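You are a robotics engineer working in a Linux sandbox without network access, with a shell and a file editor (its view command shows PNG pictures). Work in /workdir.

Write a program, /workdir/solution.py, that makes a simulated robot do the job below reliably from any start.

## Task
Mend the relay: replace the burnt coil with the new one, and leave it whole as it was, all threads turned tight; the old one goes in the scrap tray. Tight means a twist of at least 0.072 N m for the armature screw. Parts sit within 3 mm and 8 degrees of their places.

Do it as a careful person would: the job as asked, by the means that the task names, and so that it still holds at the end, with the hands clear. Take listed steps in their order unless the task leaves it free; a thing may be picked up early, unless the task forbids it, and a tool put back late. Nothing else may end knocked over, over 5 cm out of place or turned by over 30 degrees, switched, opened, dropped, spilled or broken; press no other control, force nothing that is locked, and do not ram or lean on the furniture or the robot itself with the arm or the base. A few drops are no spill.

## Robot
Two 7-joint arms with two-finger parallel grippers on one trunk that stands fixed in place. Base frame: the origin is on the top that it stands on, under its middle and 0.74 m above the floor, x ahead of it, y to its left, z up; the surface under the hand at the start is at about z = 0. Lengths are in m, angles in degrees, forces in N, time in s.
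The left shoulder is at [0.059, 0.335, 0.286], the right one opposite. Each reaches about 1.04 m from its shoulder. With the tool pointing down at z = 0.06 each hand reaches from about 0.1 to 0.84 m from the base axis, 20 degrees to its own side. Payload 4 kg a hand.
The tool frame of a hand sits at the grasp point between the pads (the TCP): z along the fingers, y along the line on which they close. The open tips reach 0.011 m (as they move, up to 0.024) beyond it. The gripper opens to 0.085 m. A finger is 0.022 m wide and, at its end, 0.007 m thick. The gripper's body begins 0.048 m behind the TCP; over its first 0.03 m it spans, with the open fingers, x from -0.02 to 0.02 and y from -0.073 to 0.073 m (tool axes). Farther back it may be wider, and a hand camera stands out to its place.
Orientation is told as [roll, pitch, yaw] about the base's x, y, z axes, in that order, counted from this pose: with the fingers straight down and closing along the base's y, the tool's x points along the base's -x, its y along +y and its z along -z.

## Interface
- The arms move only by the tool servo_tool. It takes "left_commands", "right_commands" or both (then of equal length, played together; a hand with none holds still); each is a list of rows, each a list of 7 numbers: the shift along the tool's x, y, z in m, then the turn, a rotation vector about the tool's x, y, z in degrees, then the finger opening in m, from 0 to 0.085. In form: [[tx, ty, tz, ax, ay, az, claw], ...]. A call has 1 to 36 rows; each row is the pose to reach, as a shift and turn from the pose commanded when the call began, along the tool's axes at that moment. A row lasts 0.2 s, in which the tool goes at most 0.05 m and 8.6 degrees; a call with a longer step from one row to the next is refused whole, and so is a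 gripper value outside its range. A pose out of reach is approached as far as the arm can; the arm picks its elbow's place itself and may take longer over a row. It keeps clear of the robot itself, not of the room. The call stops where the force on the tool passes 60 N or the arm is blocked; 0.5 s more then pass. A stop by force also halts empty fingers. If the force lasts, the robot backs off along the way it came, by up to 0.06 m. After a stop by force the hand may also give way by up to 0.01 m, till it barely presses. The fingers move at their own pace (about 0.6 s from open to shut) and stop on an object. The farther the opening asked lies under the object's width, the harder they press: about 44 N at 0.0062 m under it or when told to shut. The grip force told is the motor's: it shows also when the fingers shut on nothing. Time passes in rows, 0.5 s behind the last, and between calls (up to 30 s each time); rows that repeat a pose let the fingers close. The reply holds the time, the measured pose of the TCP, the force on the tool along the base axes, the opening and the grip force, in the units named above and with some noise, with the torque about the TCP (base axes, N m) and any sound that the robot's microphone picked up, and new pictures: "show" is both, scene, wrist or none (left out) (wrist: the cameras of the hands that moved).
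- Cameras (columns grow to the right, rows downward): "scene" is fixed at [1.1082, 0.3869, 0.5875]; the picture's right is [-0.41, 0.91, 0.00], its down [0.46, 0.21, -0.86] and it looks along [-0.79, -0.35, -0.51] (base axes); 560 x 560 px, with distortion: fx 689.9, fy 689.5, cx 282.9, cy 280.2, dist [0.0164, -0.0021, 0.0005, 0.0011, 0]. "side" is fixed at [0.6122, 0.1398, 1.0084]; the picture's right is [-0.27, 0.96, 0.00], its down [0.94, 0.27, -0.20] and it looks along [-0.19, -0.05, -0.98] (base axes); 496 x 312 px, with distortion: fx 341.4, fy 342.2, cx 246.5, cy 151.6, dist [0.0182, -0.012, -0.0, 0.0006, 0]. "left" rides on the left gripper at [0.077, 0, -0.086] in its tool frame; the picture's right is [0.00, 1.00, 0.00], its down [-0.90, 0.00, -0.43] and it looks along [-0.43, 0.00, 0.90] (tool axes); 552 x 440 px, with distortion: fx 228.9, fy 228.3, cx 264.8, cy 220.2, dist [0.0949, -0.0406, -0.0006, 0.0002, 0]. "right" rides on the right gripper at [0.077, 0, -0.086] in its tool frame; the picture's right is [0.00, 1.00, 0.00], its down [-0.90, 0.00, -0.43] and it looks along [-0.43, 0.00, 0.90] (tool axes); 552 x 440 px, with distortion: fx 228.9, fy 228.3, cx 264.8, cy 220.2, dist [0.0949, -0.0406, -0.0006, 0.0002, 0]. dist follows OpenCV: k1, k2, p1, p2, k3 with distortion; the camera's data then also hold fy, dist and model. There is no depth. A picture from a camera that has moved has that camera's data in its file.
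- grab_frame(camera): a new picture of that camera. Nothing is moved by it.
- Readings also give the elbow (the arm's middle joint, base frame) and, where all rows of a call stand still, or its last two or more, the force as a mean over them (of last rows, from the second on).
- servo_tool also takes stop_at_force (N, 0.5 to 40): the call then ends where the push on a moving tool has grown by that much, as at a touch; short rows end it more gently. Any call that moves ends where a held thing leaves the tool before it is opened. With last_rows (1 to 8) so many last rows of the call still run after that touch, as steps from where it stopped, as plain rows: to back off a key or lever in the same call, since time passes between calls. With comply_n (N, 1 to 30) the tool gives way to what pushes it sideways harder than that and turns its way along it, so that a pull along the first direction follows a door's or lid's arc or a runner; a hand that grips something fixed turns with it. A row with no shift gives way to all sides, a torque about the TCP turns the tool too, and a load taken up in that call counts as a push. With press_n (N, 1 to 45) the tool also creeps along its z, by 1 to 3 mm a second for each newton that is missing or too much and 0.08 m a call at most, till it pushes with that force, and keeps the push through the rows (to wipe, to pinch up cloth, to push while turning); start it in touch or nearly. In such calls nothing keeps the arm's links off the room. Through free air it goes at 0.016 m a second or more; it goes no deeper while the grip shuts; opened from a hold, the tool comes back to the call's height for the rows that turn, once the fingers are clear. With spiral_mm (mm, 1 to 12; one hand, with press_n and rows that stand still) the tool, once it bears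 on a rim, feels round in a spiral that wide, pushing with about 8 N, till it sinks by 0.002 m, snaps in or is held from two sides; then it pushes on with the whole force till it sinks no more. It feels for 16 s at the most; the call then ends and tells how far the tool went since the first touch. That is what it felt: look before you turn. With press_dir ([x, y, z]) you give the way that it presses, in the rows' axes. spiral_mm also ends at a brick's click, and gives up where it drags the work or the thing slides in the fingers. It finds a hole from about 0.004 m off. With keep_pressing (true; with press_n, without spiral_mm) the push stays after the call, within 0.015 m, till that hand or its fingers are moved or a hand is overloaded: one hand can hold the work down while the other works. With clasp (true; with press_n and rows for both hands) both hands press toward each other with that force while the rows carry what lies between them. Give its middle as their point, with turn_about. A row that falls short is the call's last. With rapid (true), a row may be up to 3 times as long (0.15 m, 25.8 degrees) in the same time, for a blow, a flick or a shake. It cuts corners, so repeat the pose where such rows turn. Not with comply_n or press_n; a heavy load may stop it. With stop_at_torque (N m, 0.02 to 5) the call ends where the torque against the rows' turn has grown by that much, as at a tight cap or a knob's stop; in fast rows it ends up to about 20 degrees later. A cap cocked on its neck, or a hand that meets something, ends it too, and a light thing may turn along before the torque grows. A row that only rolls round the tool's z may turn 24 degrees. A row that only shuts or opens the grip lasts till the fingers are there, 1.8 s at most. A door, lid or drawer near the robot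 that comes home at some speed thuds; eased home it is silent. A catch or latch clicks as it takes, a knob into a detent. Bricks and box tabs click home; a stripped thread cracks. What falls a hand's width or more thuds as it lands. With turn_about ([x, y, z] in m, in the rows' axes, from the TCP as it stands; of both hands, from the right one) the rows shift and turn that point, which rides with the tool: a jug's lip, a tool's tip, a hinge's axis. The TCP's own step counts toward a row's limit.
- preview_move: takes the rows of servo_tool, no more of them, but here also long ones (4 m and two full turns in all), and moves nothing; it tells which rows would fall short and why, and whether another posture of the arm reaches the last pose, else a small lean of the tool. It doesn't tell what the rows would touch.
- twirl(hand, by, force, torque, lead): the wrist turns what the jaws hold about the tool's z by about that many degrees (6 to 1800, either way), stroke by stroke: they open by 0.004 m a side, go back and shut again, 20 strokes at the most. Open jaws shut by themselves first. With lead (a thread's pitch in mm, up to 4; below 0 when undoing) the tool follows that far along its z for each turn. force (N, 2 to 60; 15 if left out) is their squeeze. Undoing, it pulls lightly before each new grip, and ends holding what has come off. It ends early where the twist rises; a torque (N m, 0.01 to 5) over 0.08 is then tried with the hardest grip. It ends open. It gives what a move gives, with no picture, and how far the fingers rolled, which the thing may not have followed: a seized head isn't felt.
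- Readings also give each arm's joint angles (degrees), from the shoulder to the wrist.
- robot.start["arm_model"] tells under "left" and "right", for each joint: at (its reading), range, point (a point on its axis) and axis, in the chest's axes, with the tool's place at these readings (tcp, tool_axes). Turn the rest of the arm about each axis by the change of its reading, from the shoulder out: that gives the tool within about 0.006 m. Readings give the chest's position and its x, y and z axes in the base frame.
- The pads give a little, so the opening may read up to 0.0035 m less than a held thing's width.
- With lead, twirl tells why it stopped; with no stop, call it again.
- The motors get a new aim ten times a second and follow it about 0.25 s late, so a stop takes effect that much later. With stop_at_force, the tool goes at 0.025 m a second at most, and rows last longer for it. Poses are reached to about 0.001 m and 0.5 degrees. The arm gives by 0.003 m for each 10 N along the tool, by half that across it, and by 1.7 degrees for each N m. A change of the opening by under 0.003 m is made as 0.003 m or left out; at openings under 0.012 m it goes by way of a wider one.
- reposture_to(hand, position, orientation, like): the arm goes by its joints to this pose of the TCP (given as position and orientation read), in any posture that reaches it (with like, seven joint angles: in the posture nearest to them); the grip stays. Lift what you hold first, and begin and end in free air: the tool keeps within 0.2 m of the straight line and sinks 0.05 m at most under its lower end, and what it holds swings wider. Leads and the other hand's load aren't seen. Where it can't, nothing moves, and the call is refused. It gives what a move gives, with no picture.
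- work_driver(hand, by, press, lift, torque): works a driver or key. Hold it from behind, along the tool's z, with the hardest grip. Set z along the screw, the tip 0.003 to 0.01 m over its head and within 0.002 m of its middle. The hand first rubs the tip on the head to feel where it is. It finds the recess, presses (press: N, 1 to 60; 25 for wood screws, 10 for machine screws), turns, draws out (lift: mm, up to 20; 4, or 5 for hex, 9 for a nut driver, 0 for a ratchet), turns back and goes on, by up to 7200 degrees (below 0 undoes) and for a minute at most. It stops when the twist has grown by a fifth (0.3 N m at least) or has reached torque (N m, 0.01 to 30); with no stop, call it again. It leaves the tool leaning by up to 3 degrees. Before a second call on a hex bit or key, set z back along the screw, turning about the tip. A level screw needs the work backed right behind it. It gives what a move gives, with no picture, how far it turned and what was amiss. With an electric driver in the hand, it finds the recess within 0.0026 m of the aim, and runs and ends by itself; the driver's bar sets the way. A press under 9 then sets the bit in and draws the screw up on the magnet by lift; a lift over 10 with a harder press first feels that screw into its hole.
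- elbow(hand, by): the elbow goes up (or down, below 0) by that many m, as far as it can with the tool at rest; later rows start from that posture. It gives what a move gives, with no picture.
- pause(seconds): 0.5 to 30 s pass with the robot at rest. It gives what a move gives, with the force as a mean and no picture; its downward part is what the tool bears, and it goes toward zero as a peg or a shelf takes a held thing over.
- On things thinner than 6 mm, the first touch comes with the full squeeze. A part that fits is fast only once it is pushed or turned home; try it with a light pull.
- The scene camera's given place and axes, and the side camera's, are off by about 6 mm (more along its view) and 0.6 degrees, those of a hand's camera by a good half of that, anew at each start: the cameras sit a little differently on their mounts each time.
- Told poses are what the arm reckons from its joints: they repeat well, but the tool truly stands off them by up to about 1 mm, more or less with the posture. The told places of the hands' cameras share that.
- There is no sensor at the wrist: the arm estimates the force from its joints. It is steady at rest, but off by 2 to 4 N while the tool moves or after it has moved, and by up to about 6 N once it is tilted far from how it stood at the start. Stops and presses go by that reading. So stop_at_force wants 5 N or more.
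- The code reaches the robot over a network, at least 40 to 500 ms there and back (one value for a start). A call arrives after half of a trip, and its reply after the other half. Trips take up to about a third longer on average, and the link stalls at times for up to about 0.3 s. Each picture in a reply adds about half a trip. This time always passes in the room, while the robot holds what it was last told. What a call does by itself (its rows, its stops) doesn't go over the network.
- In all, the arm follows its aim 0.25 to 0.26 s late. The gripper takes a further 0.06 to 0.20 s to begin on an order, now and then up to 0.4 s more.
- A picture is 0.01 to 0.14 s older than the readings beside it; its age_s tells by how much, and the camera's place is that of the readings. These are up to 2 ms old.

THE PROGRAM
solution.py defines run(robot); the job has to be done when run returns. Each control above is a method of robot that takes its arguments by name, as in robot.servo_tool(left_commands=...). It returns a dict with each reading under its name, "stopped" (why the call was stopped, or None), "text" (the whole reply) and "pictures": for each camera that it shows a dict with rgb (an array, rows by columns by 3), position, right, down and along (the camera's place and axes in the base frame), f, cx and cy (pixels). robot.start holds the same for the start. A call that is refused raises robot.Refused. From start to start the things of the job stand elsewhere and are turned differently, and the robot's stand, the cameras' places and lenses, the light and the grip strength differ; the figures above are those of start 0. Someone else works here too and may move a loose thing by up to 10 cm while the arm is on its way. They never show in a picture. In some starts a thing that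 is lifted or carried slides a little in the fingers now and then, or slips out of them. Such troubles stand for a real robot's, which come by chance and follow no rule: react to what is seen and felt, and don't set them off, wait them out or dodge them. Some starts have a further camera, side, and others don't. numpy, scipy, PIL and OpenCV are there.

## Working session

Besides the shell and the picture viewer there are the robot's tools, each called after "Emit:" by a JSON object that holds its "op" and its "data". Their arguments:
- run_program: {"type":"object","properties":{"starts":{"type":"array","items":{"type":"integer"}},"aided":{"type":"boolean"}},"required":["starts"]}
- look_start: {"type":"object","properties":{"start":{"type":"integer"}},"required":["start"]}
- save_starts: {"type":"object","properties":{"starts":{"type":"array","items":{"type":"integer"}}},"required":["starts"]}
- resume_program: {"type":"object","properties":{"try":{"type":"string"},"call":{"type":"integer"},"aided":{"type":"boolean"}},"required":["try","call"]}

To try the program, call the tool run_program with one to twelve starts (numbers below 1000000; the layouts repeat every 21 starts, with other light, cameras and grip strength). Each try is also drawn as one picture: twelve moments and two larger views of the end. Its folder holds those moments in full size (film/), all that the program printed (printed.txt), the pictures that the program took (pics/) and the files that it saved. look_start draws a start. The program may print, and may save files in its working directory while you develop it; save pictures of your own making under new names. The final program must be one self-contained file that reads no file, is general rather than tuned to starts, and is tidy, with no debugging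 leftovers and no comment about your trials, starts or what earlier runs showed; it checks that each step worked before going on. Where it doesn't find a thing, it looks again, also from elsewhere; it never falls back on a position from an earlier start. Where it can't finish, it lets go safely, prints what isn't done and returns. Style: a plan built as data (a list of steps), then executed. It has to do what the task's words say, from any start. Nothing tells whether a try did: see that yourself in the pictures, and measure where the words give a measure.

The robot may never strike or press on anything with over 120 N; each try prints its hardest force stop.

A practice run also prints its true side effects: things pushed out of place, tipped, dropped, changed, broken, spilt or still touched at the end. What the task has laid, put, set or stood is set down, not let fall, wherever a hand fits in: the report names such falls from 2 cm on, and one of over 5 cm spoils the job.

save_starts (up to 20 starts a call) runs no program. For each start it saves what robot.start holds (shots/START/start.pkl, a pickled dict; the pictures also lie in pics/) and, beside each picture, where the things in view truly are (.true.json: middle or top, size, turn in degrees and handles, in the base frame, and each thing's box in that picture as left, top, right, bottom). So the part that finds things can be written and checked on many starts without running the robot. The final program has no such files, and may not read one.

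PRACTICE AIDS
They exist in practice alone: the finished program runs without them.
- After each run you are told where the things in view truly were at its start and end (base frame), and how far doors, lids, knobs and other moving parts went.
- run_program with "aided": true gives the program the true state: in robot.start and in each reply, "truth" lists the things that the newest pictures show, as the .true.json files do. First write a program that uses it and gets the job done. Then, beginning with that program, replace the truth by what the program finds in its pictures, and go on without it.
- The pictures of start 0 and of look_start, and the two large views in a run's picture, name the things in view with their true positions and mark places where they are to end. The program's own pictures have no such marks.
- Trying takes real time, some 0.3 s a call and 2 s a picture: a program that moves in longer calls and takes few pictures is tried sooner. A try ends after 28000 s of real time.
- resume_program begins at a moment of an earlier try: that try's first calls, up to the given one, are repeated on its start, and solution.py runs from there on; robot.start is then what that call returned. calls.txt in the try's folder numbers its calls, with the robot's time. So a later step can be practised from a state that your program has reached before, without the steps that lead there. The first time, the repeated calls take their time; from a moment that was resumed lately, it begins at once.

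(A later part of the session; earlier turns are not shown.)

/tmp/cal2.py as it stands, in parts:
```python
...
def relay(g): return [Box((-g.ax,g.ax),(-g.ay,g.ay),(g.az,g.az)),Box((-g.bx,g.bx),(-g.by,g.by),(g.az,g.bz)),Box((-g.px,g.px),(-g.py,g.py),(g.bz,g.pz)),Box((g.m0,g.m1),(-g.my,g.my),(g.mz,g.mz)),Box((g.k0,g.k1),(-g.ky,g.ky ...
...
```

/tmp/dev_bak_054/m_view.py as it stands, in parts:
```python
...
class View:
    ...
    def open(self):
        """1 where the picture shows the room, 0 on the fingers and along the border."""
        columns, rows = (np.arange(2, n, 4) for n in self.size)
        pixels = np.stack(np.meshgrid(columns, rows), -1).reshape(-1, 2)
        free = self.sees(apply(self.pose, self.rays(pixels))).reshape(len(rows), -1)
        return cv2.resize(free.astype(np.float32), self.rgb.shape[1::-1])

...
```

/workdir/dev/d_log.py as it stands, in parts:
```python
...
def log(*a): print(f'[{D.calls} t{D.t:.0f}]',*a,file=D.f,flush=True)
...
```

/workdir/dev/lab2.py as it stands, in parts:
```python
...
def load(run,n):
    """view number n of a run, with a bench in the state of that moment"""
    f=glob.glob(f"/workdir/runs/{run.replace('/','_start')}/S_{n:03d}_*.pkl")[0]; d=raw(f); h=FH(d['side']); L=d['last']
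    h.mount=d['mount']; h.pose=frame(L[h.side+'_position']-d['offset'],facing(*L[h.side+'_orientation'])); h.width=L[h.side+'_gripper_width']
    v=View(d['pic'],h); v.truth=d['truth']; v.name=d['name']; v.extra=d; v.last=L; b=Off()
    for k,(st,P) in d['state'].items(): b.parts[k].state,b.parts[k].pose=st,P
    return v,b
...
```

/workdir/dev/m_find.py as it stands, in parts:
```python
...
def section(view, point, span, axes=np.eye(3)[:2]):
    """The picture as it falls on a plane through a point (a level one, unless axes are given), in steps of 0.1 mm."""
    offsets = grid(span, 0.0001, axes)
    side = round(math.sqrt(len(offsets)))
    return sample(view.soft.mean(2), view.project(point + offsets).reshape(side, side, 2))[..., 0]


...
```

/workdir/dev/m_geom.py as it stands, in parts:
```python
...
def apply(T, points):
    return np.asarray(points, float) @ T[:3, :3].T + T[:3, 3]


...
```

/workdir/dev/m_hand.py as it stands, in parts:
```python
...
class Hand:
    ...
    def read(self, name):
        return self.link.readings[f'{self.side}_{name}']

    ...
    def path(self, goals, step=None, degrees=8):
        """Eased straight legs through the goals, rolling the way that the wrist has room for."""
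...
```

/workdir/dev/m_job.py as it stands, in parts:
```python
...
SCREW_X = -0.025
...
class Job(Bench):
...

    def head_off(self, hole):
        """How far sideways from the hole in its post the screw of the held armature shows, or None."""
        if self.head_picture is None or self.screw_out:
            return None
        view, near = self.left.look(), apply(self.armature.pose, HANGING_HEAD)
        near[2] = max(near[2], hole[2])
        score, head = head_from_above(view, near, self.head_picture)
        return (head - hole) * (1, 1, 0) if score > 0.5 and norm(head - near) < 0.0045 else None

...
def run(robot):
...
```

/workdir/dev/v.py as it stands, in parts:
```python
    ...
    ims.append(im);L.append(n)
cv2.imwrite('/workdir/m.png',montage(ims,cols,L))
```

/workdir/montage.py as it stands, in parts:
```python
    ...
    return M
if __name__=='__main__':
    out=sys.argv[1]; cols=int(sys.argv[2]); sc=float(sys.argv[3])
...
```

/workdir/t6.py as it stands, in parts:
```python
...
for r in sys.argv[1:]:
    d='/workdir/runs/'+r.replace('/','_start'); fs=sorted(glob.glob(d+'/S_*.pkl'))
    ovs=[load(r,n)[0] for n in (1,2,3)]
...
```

Emit:
{"op": "resume_program", "data": {"try": "054_start98", "call": 343, "aided": true}}

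```text
start 98: the program ran to its end; ended at 907 s after 96 calls; force stops 0; side effects: relay armature is still touched; picture: runs/058_start98/film.png
truly, at the start (base frame, m): coil middle [0.624, 0.076, 0.021], turned 51.0 degrees; relay armature middle [0.502, 0.07, 0.084], turned 180.0 degrees; armature screw middle [0.475, 0.07, 0.077], turned 180.0 degrees; relay cover middle [0.5, 0.07, 0.06], turned 180.0 degrees; burnt coil middle [0.506, 0.07, 0.053], turned 180.0 degrees; scrap tray top [0.288, -0.022, 0.004], turned -164.0 degrees; leaflet middle [0.458, -0.235, 0.133], turned -175.0 degrees; scrap tray middle [0.288, -0.022, 0.015], turned -164.0 degrees
truly, at the end (base frame, m): coil middle [0.506, 0.07, 0.053], turned -1.0 degrees; relay armature middle [0.497, 0.068, 0.088], turned 180.0 degrees; armature screw middle [0.475, 0.07, 0.082], turned -108.0 degrees; relay cover middle [0.619, 0.269, 0.036], turned 180.0 degrees; burnt coil middle [0.303, -0.019, 0.025], turned -164.0 degrees; scrap tray top [0.288, -0.023, 0.004], turned -164.0 degrees; scrap tray middle [0.288, -0.023, 0.015], turned -164.0 degrees; kitting board middle [0.78, 0.03, 0.008], turned 180.0 degrees; leaflet middle [0.458, -0.235, 0.133], turned -175.0 degrees; cross screwdriver middle [0.155, 0.168, 0.015], turned 24.0 degrees
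calls 96 time 906.9
```

```bash
cd /workdir; grep "TRY\|JAM\|^   *|" runs/058_start98/log.txt
```

```text
[19 t824] TRY 0 0.0005 005 z9.1 to[0.  0.1] in[-0.1  0.2] f80 t1 y-110 s0.74 
      | 006 z7.8 to[-0.1  0.1] in[-0.1  0.2] f79 t1 y-110 s0.74 jump 0.0 
      | 007 z7.8 to[0.  0.1] in[0.  0.2] f78 t1 y-110 s0.74 jump 0.1 
      | 008 z7.8 to[-0.1  0.1] in[-0.1  0.2] f78 t1 y-110 s0.73 jump 0.0 
      | 009 z6.7 to[-0.5 -0.1] in[-0.4  0.1] f77 t1 y-108 s0.79 jump 0.3 
      | 010 z6.7 to[-0.5 -0.1] in[-0.4  0.1] f77 t1 y-108 s0.79 jump 0.3 
      | 011 z5.4 to[-0.4 -0.1] in[-0.5  0.1] f76 t0 y-108 s0.81 jump 0.4 
      | 012 z5.4 to[-0.4 -0.1] in[-0.5  0.1] f76 t0 y-108 s0.79 jump 0.4 
      | 013 z5.4 to[-0.4 -0.1] in[-0.5  0.1] f76 t0 y-108 s0.80 jump 0.4
[38 t844] TRY 1 0.0005 014 z8.3 to[-0.4 -0.1] in[-0.5  0. ] f79 t1 y-108 s0.83 
      | 015 z8.2 to[-0.6 -0.1] in[-0.5  0. ] f79 t1 y-108 s0.84 jump 0.0 
      | 016 z8.2 to[-0.6 -0.1] in[-0.5  0. ] f79 t1 y-108 s0.83 jump 0.0 
      | 017 z7.2 to[-0.5 -0.1] in[-0.5  0. ] f77 t1 y-108 s0.83 jump 0.0 
      | 018 z7.2 to[-0.5 -0.1] in[-0.5  0. ] f77 t1 y-108 s0.83 jump 0.0 
      | 019 z5.6 to[-0.5 -0.1] in[-0.5  0.1] f76 t0 y-108 s0.82 jump 0.1 
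      | 020 z5.7 to[-0.5 -0.2] in[-0.5  0. ] f76 t0 y-108 s0.81 jump 0.0 
      | 021 z5.7 to[-0.6 -0.1] in[-0.6  0.1] f76 t0 y-108 s0.81 jump 0.1 
      | 022 z5.4 to[-0.6  0. ] in[-0.5  0.1] f76 t0 y-108 s0.80 jump 0.1
[57 t864] TRY 2 0.0005 023 z9.1 to[0.7 0.3] in[-0.5 -0.1] f79 t1 y-108 s0.83 
      | 024 z7.7 to[1.1 0.6] in[0.  0.3] f78 t1 y-108 s0.84 jump 0.6 
      | 025 z7.6 to[1.1 0.6] in[0.  0.3] f78 t1 y-108 s0.84 jump 0.6 
      | 026 z7.6 to[1.  0.6] in[0.  0.3] f78 t1 y-108 s0.84 jump 0.6 
      | 027 z6.6 to[4.5 2.3] in[3.4 1.7] f77 t3 y-108 s0.84 jump 4.3 
      | 028 z6.6 to[4.6 2.3] in[3.4 1.7] f77 t3 y-108 s0.85 jump 4.3 
      | 029 z6.6 to[4.5 2.2] in[3.4 1.6] f77 t4 y-108 s0.84 jump 4.3 
      | 030 z6.5 to[4.6 2.3] in[3.4 1.7] f77 t4 y-108 s0.84 jump 4.3 
      | 031 z6.3 to[5.  1.9] in[3.4 1.7] f77 t4 y-108 s0.83 jump 4.3
[76 t884] TRY 3 0.0005 032 z8.2 to[ 0.  -0.2] in[3.4 1.6] f78 t4 y-108 s0.84 
      | 033 z8.1 to[ 0.  -0.2] in[3.4 1.6] f78 t4 y-108 s0.84 jump 0.0 
      | 034 z8.1 to[ 0.  -0.2] in[3.4 1.6] f78 t4 y-108 s0.84 jump 0.0 
      | 035 z7.0 to[-0.5 -0.2] in[3.2 1.7] f77 t4 y-109 s0.87 jump 0.2 
      | 036 z6.9 to[-0.5 -0.2] in[3.2 1.7] f77 t4 y-109 s0.86 jump 0.2 
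      | 037 z6.9 to[-0.5 -0.2] in[3.2 1.7] f77 t4 y-109 s0.86 jump 0.2 
      | 038 z5.8 to[-0.3 -0.1] in[3.2 1.6] f76 t1 y-109 s0.88 jump 0.2 
      | 039 z5.8 to[-0.4 -0.2] in[3.1 1.5] f76 t1 y-109 s0.88 jump 0.3 
      | 040 z5.5 to[-0.3 -0.2] in[3.1 1.5] f76 t1 y-109 s0.89 jump 0.3
[95 t906] TRY 4 0.0005 041 z9.0 to[0.7 0.3] in[3.2 1.5] f79 t1 y-108 s0.89 
      | 042 z7.7 to[-0.9  0.1] in[4.9 1.6] f76 t1 y-108 s0.77 jump 1.7 
      | 043 z7.7 to[-0.9  0.1] in[4.9 1.6] f76 t1 y-108 s0.77 jump 1.7 
      | 044 z7.7 to[-0.9  0.1] in[4.9 1.6] f76 t1 y-108 s0.76 jump 1.7 
      | 045 z7.6 to[-0.8  0.1] in[4.9 1.6] f76 t1 y-108 s0.76 jump 1.7 
      | 046 z7.2 to[-0.8  0.1] in[4.9 1.7] f76 t1 y-108 s0.78 jump 1.7 
      | 047 z7.0 to[-0.8  0.1] in[5.  1.7] f76 t1 y-108 s0.78 jump 1.8 
      | 048 z6.6 to[-0.6 -0.1] in[5.  1.7] f76 t2 y-108 s0.73 jump 1.8 
      | 049 z6.2 to[-0.8 -0.1] in[5.1 1.8] f76 t3 y-108 s0.76 jump 1.9
[96 t907] JAM [5.02 2.6 ]
```

```bash
cd /workdir && cat > /tmp/an1.py <<'EOF'
from lab2 import *
import re
def views(run):
    d='/workdir/runs/'+run.replace('/','_start')
    names=sorted(os.path.basename(f)[2:-4] for f in glob.glob(d+'/S_*.pkl'))
    L=open(d+'/log.txt').read()
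    t=[int(x) for x in re.findall(r'match armature fitted (\d+)_pick',L)]
    ho=[int(n.split('_')[0]) for n in names if 'head_off' in n]
    if not t or not ho: return None
    t=[x for x in t if x<ho[0]][-1]
    seq=[ho[0]]
    for x in ho[1:]:
        if x==seq[-1]+1: seq.append(x)
        else: break
    return t,ho[0]-1,seq
runs=[os.path.basename(d).replace('_start','/') for d in sorted(glob.glob('/workdir/runs/05[14]_*')+glob.glob('/workdir/runs/04[47]_*'))]
if __name__=='__main__':
  rows=[]
  for r in ['054/98','054/109','054/95','054/87','051/94','047/77']:
    t,hv,seq=views(r); row=[]
    for n,z in ((t,.0885),(hv,.077),(seq[-4],.0925),(seq[-3],.0895),(seq[-1],.0885)):
        v,b=load(r,n); p=apply(b.relay.pose,(SCREW_X,0,z))
        s=section(v,p,.012); s=cv2.normalize(s,None,0,255,cv2.NORM_MINMAX).astype(np.uint8); s=cv2.cvtColor(s,cv2.COLOR_GRAY2BGR)
        cv2.circle(s,(120,120),1,(0,0,255),-1); cv2.putText(s,f'{r} {n}',(2,12),0,.45,(0,255,255)); row.append(s)
    rows.append(np.hstack(row))
  cv2.imwrite('/workdir/m.png',np.vstack(rows))
EOF
./py /tmp/an1.py
```

```text
(no output)
```

View /workdir/m.png

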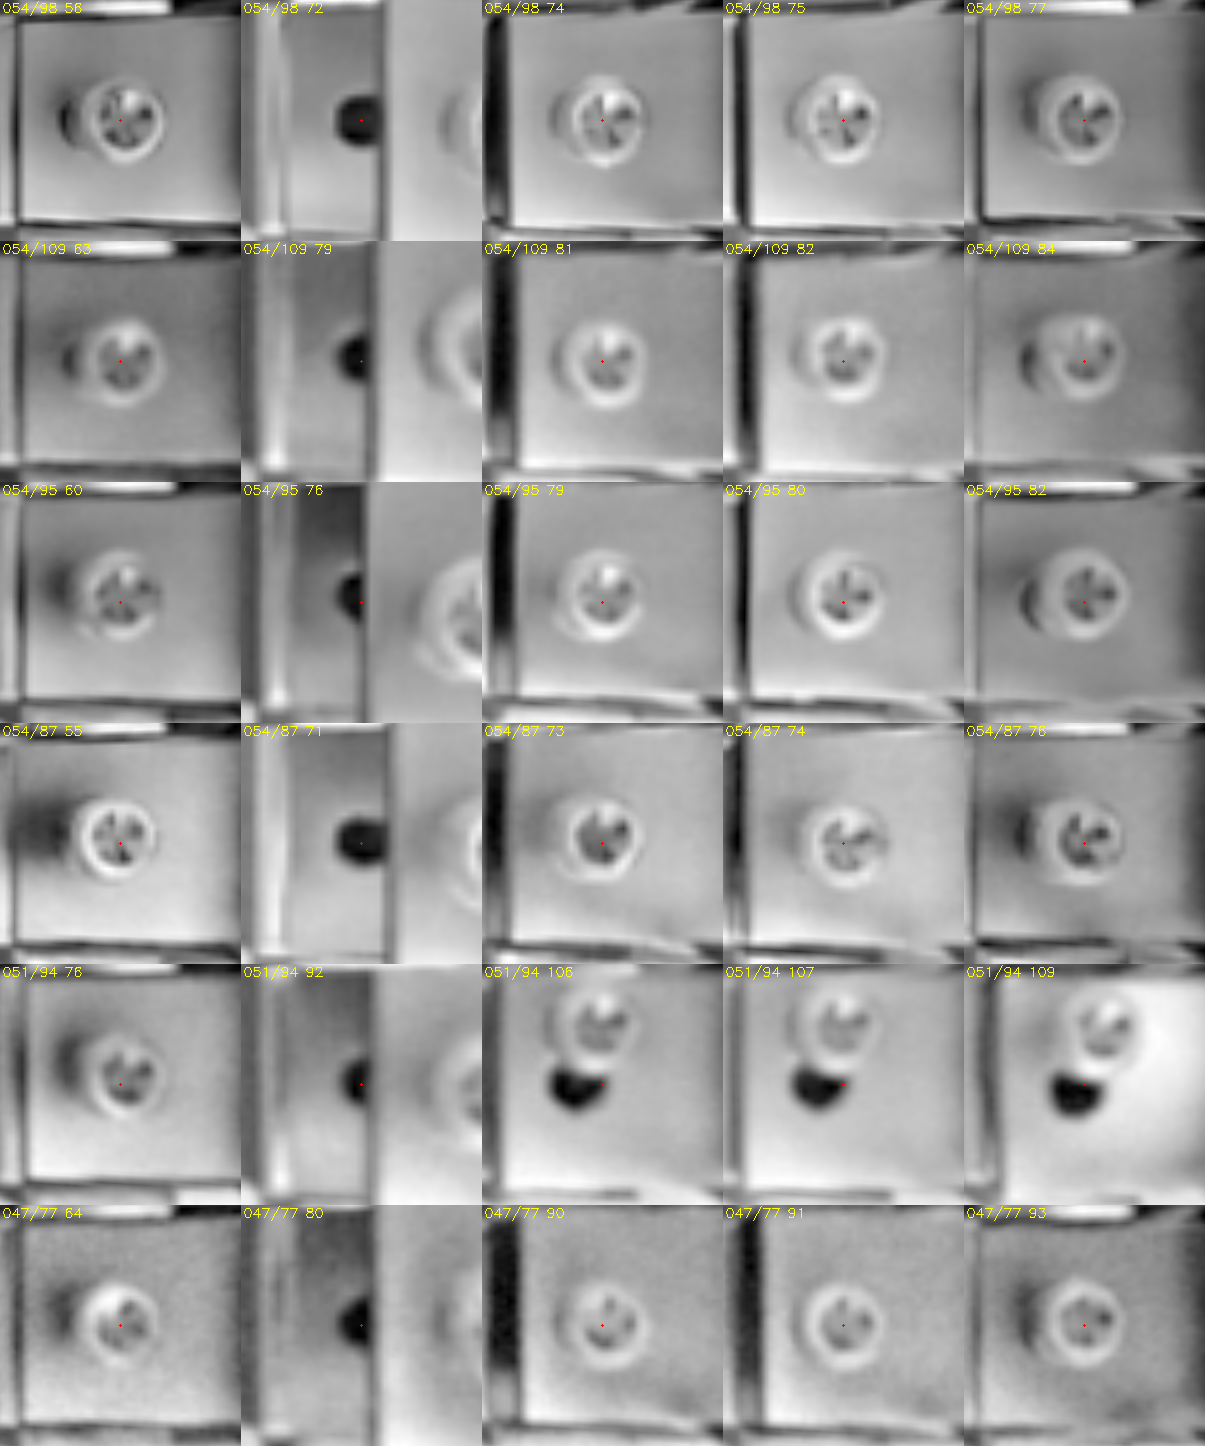

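```bash
cd /workdir; wc -l dev/m_*.py; grep -n "^def \|^class \|^    def " dev/m_job.py dev/m_find.py dev/m_bench.py | head -200
```

```text
   488 dev/m_bench.py
   203 dev/m_find.py
   148 dev/m_geom.py
   238 dev/m_hand.py
   636 dev/m_job.py
    57 dev/m_parts.py
   176 dev/m_shape.py
   223 dev/m_view.py
  2169 total
dev/m_job.py:16:class Job(Bench):
dev/m_job.py:19:    def __init__(self, robot):
dev/m_job.py:25:    def survey(self):
dev/m_job.py:39:    def spot_out(self, part, views):
dev/m_job.py:44:    def measure_relay(self):
dev/m_job.py:50:    def lift(self, part):
dev/m_job.py:70:    def set_aside(self, name):
dev/m_job.py:79:    def ready_coil(self):
dev/m_job.py:103:    def in_tray(self, part):
dev/m_job.py:107:    def scrap_coil(self):
dev/m_job.py:134:    def facing_left_arm(self, place):
dev/m_job.py:138:    def too_high(self, place):
dev/m_job.py:141:    def seen_too_high(self, place):
dev/m_job.py:148:    def confirm_seated(self, part, place):
dev/m_job.py:155:    def fit_coil(self):
dev/m_job.py:173:    def lay_screw(self):
dev/m_job.py:195:    def replace_screw(self):
dev/m_job.py:218:    def tip_armature(self):
dev/m_job.py:231:    def head_off(self, hole):
dev/m_job.py:240:    def lead_screw_in(self, goal, hole):
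dev/m_job.py:268:    def fit_armature(self):
dev/m_job.py:275:    def check_hole(self):
dev/m_job.py:278:    def lay_armature_on(self):
dev/m_job.py:299:    def snap(self, forces):
dev/m_job.py:302:    def fit_cover(self):
dev/m_job.py:321:    def push_cover_home(self):
dev/m_job.py:337:    def wielding(self):
dev/m_job.py:342:    def meeting(self):
dev/m_job.py:346:    def hand_over(self, giver, taker, goal, held):
dev/m_job.py:357:    def fetch_driver(self):
dev/m_job.py:382:    def over_screw(self, height, roll=150, aim=(0, 0)):
dev/m_job.py:387:    def lookout(self):
dev/m_job.py:392:    def watching(self):
dev/m_job.py:395:    def watch_screw(self):
dev/m_job.py:403:    def peek(self):
dev/m_job.py:415:    def screw_stands(self, view):
dev/m_job.py:428:    def gauge_tip(self, sense):
dev/m_job.py:448:    def return_driver(self):
dev/m_job.py:482:    def stroke(self, sense, force):
dev/m_job.py:499:    def strokes(self, sense):
dev/m_job.py:533:    def undo_screw(self):
dev/m_job.py:544:    def tighten_screw(self):
dev/m_job.py:564:    def recover(self):
dev/m_job.py:578:    def clear_hands(self):
dev/m_job.py:582:    def give_up(self):
dev/m_job.py:616:def run(robot):
dev/m_find.py:5:def best_of(fits):
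dev/m_find.py:9:def about(part, pose, change, axes=np.eye(3)):
dev/m_find.py:15:def lean_of(pose):
dev/m_find.py:21:def pixel_size(view, point):
dev/m_find.py:25:def ranked(part, view, poses, span, others=(), axes=np.eye(3)[:2]):
dev/m_find.py:35:def refine(part, view, pose, freedom, others=(), axes=np.eye(3)):
dev/m_find.py:37:    def place(x):
dev/m_find.py:45:def turn_step(part, view, point):
dev/m_find.py:49:def guesses(part, rest, view, top, near, radius):
dev/m_find.py:70:def calibrate(hand, relay, views):
dev/m_find.py:79:    def through(view, x):
dev/m_find.py:91:def in_fingers(part, view, held):
dev/m_find.py:104:def pinched(part, held, round_side):
dev/m_find.py:111:def driver_in_hand(tip):
dev/m_find.py:116:def tip_off(view, tool, tip):
dev/m_find.py:130:def locate_tip(sightings, tip):
dev/m_find.py:151:def tab_contrast(view, side):
dev/m_find.py:161:def section(view, point, span, axes=np.eye(3)[:2]):
dev/m_find.py:168:def best_match(view, near, span, model, mask, axes=np.eye(3)[:2]):
dev/m_find.py:176:def head_from_above(view, near, model):
dev/m_find.py:182:def hole_from_above(view, near):
dev/m_find.py:188:def upright_axes(view, point):
dev/m_find.py:194:def head_from_side(view, near):
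dev/m_bench.py:23:class Bench:
dev/m_bench.py:26:    def __init__(self, robot):
dev/m_bench.py:35:    def top(self):
dev/m_bench.py:38:    def seat(self, part):
dev/m_bench.py:41:    def seated(self, part):
dev/m_bench.py:48:    def besides(self, part):
dev/m_bench.py:51:    def in_front(self, part, pose):
dev/m_bench.py:59:    def in_work_area(self, point):
dev/m_bench.py:64:    def relief(self, part, margin):
dev/m_bench.py:69:    def may_lean(self, part):
dev/m_bench.py:72:    def fit(self, part, view, pose):
dev/m_bench.py:81:    def match(self, part, view, pose):
dev/m_bench.py:105:    def search(self, part, view, near, radius, wrong=()):
dev/m_bench.py:136:    def accept(self, part, score, pose):
dev/m_bench.py:142:    def vantages(self, point, distance, rolls):
dev/m_bench.py:148:    def find(self, part):
dev/m_bench.py:179:    def feel_cover(self, pose, leeway):
dev/m_bench.py:193:    def follow(self, part, view):
dev/m_bench.py:215:    def measure(self, hand):
dev/m_bench.py:241:    def make_room(self, hand):
dev/m_bench.py:256:    def troubles(self, hand, goals, width, part, approach):
dev/m_bench.py:269:    def best(self, hand, goals, width, part, approach=0):
dev/m_bench.py:274:    def bother(self, hand, part, grips):
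dev/m_bench.py:279:    def fallen(self, part):
dev/m_bench.py:282:    def grips(self, hand, part):
dev/m_bench.py:304:    def righting_grips(self, part):
dev/m_bench.py:318:    def plumb_grips(self, hand, part):
dev/m_bench.py:326:    def off_the_floor(self, part, goals, width):
dev/m_bench.py:332:    def pick(self, hand, part):
dev/m_bench.py:389:    def review_hold(self, hand):
dev/m_bench.py:393:    def carry(self, hand, *goals):
dev/m_bench.py:406:    def hover(self, hand, place):
dev/m_bench.py:415:    def bring(self, hand, place):
dev/m_bench.py:419:    def release(self, hand, state, pose):
dev/m_bench.py:428:    def spot(self, hand, origin, tried):
dev/m_bench.py:469:    def set_down(self, hand):
```

```bash
cd /workdir; cat dev/x_kick.py; cat mk mkx; cat /tmp/an1.py
```

```text
def go(job):
    left=job.left; S='armature screw'; hole=apply(job.seat(job.armature),STANDING_HEAD)
    goal=job.seat(job.armature)@inv(left.held); rng=np.random.default_rng(SEED)
    def show():
        v=left.look(); near=apply(job.armature.pose,HANGING_HEAD); near[2]=max(near[2],hole[2])
        sc,head=_head.__defaults__[0](v,near,job.head_picture); t=D.truth[S]
        return dict(n=v.name[:3],sc=sc,inp=(head-near)[:2]*1e3,to=(head-hole)[:2]*1e3,z=(left.pose-goal)[2,3]*1e3,hand=(left.pose-goal)[:2,3]*1e3,
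                    true=(vec(*t['centre'])-near)[:2]*1e3,foot=t['foot_top_z'][0]*1e3,tilt=t['tilt'],yaw=t['yaw'])
    def txt(s): return f"{s['n']} z{s['z']:.1f} to{s['to'].round(1)} in{s['inp'].round(1)} f{s['foot']:.0f} t{s['tilt']} y{s['yaw']:.0f} s{s['sc']:.2f}"
    s=show()
    for i in range(N):
        a=rng.uniform(0,6.283); r=RADII[i%len(RADII)]; want=vec(math.cos(a),math.sin(a))*r
        now=s['to']+(left.pose-goal)[:2,3]*1e3-s['hand']
        left.hop(vec(*((want-now)*.0009),goal[2,3]+.009-left.pose[2,3]))
        s0=show(); step=STEPS[(i//len(RADII))%len(STEPS)]; out=[]
        for h in HEIGHTS:
            left.slide(goal[2,3]+h-left.pose[2,3],step); s=show(); out.append(s)
        log('TRY',i,step,txt(s0),*['\n      | '+txt(s)+f" jump {norm(s['inp']-s0['inp']):.1f}" for s in out])
        left.slide(goal[2,3]+.009-left.pose[2,3],.001)
        if norm(s['true'])>4.2: log('JAM',s['true']); break
SEED,N,RADII,STEPS,HEIGHTS=1,8,(0,0,.6),(.0005,),(.0083,.0077,.0072,.0068,.0064,.006,.0055,.005)
#!/bin/bash
# mk [dev]: build solution.py
cd /workdir; cat dev/m_{geom,hand,shape,view,parts,find,bench,job}.py > solution.py
[ -n "$1" ] && cat "${@/#/dev/}" >> solution.py
python -m py_compile solution.py && wc -l solution.py; python -m pyflakes solution.py 2>/dev/null | grep -v "redefinition"
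python dev/smoke.py
#!/usr/bin/env python
# mkx RUN/START CALL|vVIEW script.py : solution.py that resumes with the state of that moment; script defines go(job)
import sys,pickle,base64,glob,os,subprocess,zlib
r,at,script=sys.argv[1:4]; d='/workdir/runs/'+r.replace('/','_start'); src=os.environ.get('FROM',r); sd='/workdir/runs/'+src.replace('/','_start')
model=pickle.load(open(sd+'/model.pkl' if os.path.exists(sd+'/model.pkl') else f"/workdir/shots/{r.split('/')[1]}/start.pkl",'rb')); model={k:model[k] for k in('arm_model','chest position')}
if at[0]=='v':
    hands={}
    for f in sorted(glob.glob(d+'/S_*.pkl'))[:int(at[1:])]:
        v=pickle.load(open(f,'rb')); hands[v['side']]=dict(mount=v['mount'],offset=v['offset'],part=v['part'],held=v['held'])
    st=dict(parts=v['state'],hands=hands,job={})
else:
    f=open(d+'/states.pkl','rb')
    while True:
        n,st=pickle.load(f)
        if n>=int(at): break
ov=[pickle.load(open(f,'rb')) for f in sorted(glob.glob(sd+'/S_*_survey.pkl'))[:3]]
blob=base64.b64encode(zlib.compress(pickle.dumps((model,st,[(o['pic'],o['last']) for o in ov])))).decode()
subprocess.run(['./mk','d_log.py'])
open('/workdir/solution.py','a').write(f"\nBLOB='{blob}'\n"+open('/workdir/dev/d_resume.py').read()+open('/workdir/dev/'+script).read())
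from lab2 import *
import re
def views(run):
    d='/workdir/runs/'+run.replace('/','_start')
    names=sorted(os.path.basename(f)[2:-4] for f in glob.glob(d+'/S_*.pkl'))
    L=open(d+'/log.txt').read()
    t=[int(x) for x in re.findall(r'match armature fitted (\d+)_pick',L)]
    ho=[int(n.split('_')[0]) for n in names if 'head_off' in n]
    if not t or not ho: return None
    t=[x for x in t if x<ho[0]][-1]
    seq=[ho[0]]
    for x in ho[1:]:
        if x==seq[-1]+1: seq.append(x)
        else: break
    return t,ho[0]-1,seq
runs=[os.path.basename(d).replace('_start','/') for d in sorted(glob.glob('/workdir/runs/05[14]_*')+glob.glob('/workdir/runs/04[47]_*'))]
if __name__=='__main__':
  rows=[]
  for r in ['054/98','054/109','054/95','054/87','051/94','047/77']:
    t,hv,seq=views(r); row=[]
    for n,z in ((t,.0885),(hv,.077),(seq[-4],.0925),(seq[-3],.0895),(seq[-1],.0885)):
        v,b=load(r,n); p=apply(b.relay.pose,(SCREW_X,0,z))
        s=section(v,p,.012); s=cv2.normalize(s,None,0,255,cv2.NORM_MINMAX).astype(np.uint8); s=cv2.cvtColor(s,cv2.COLOR_GRAY2BGR)
        cv2.circle(s,(120,120),1,(0,0,255),-1); cv2.putText(s,f'{r} {n}',(2,12),0,.45,(0,255,255)); row.append(s)
    rows.append(np.hstack(row))
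  cv2.imwrite('/workdir/m.png',np.vstack(rows))
```

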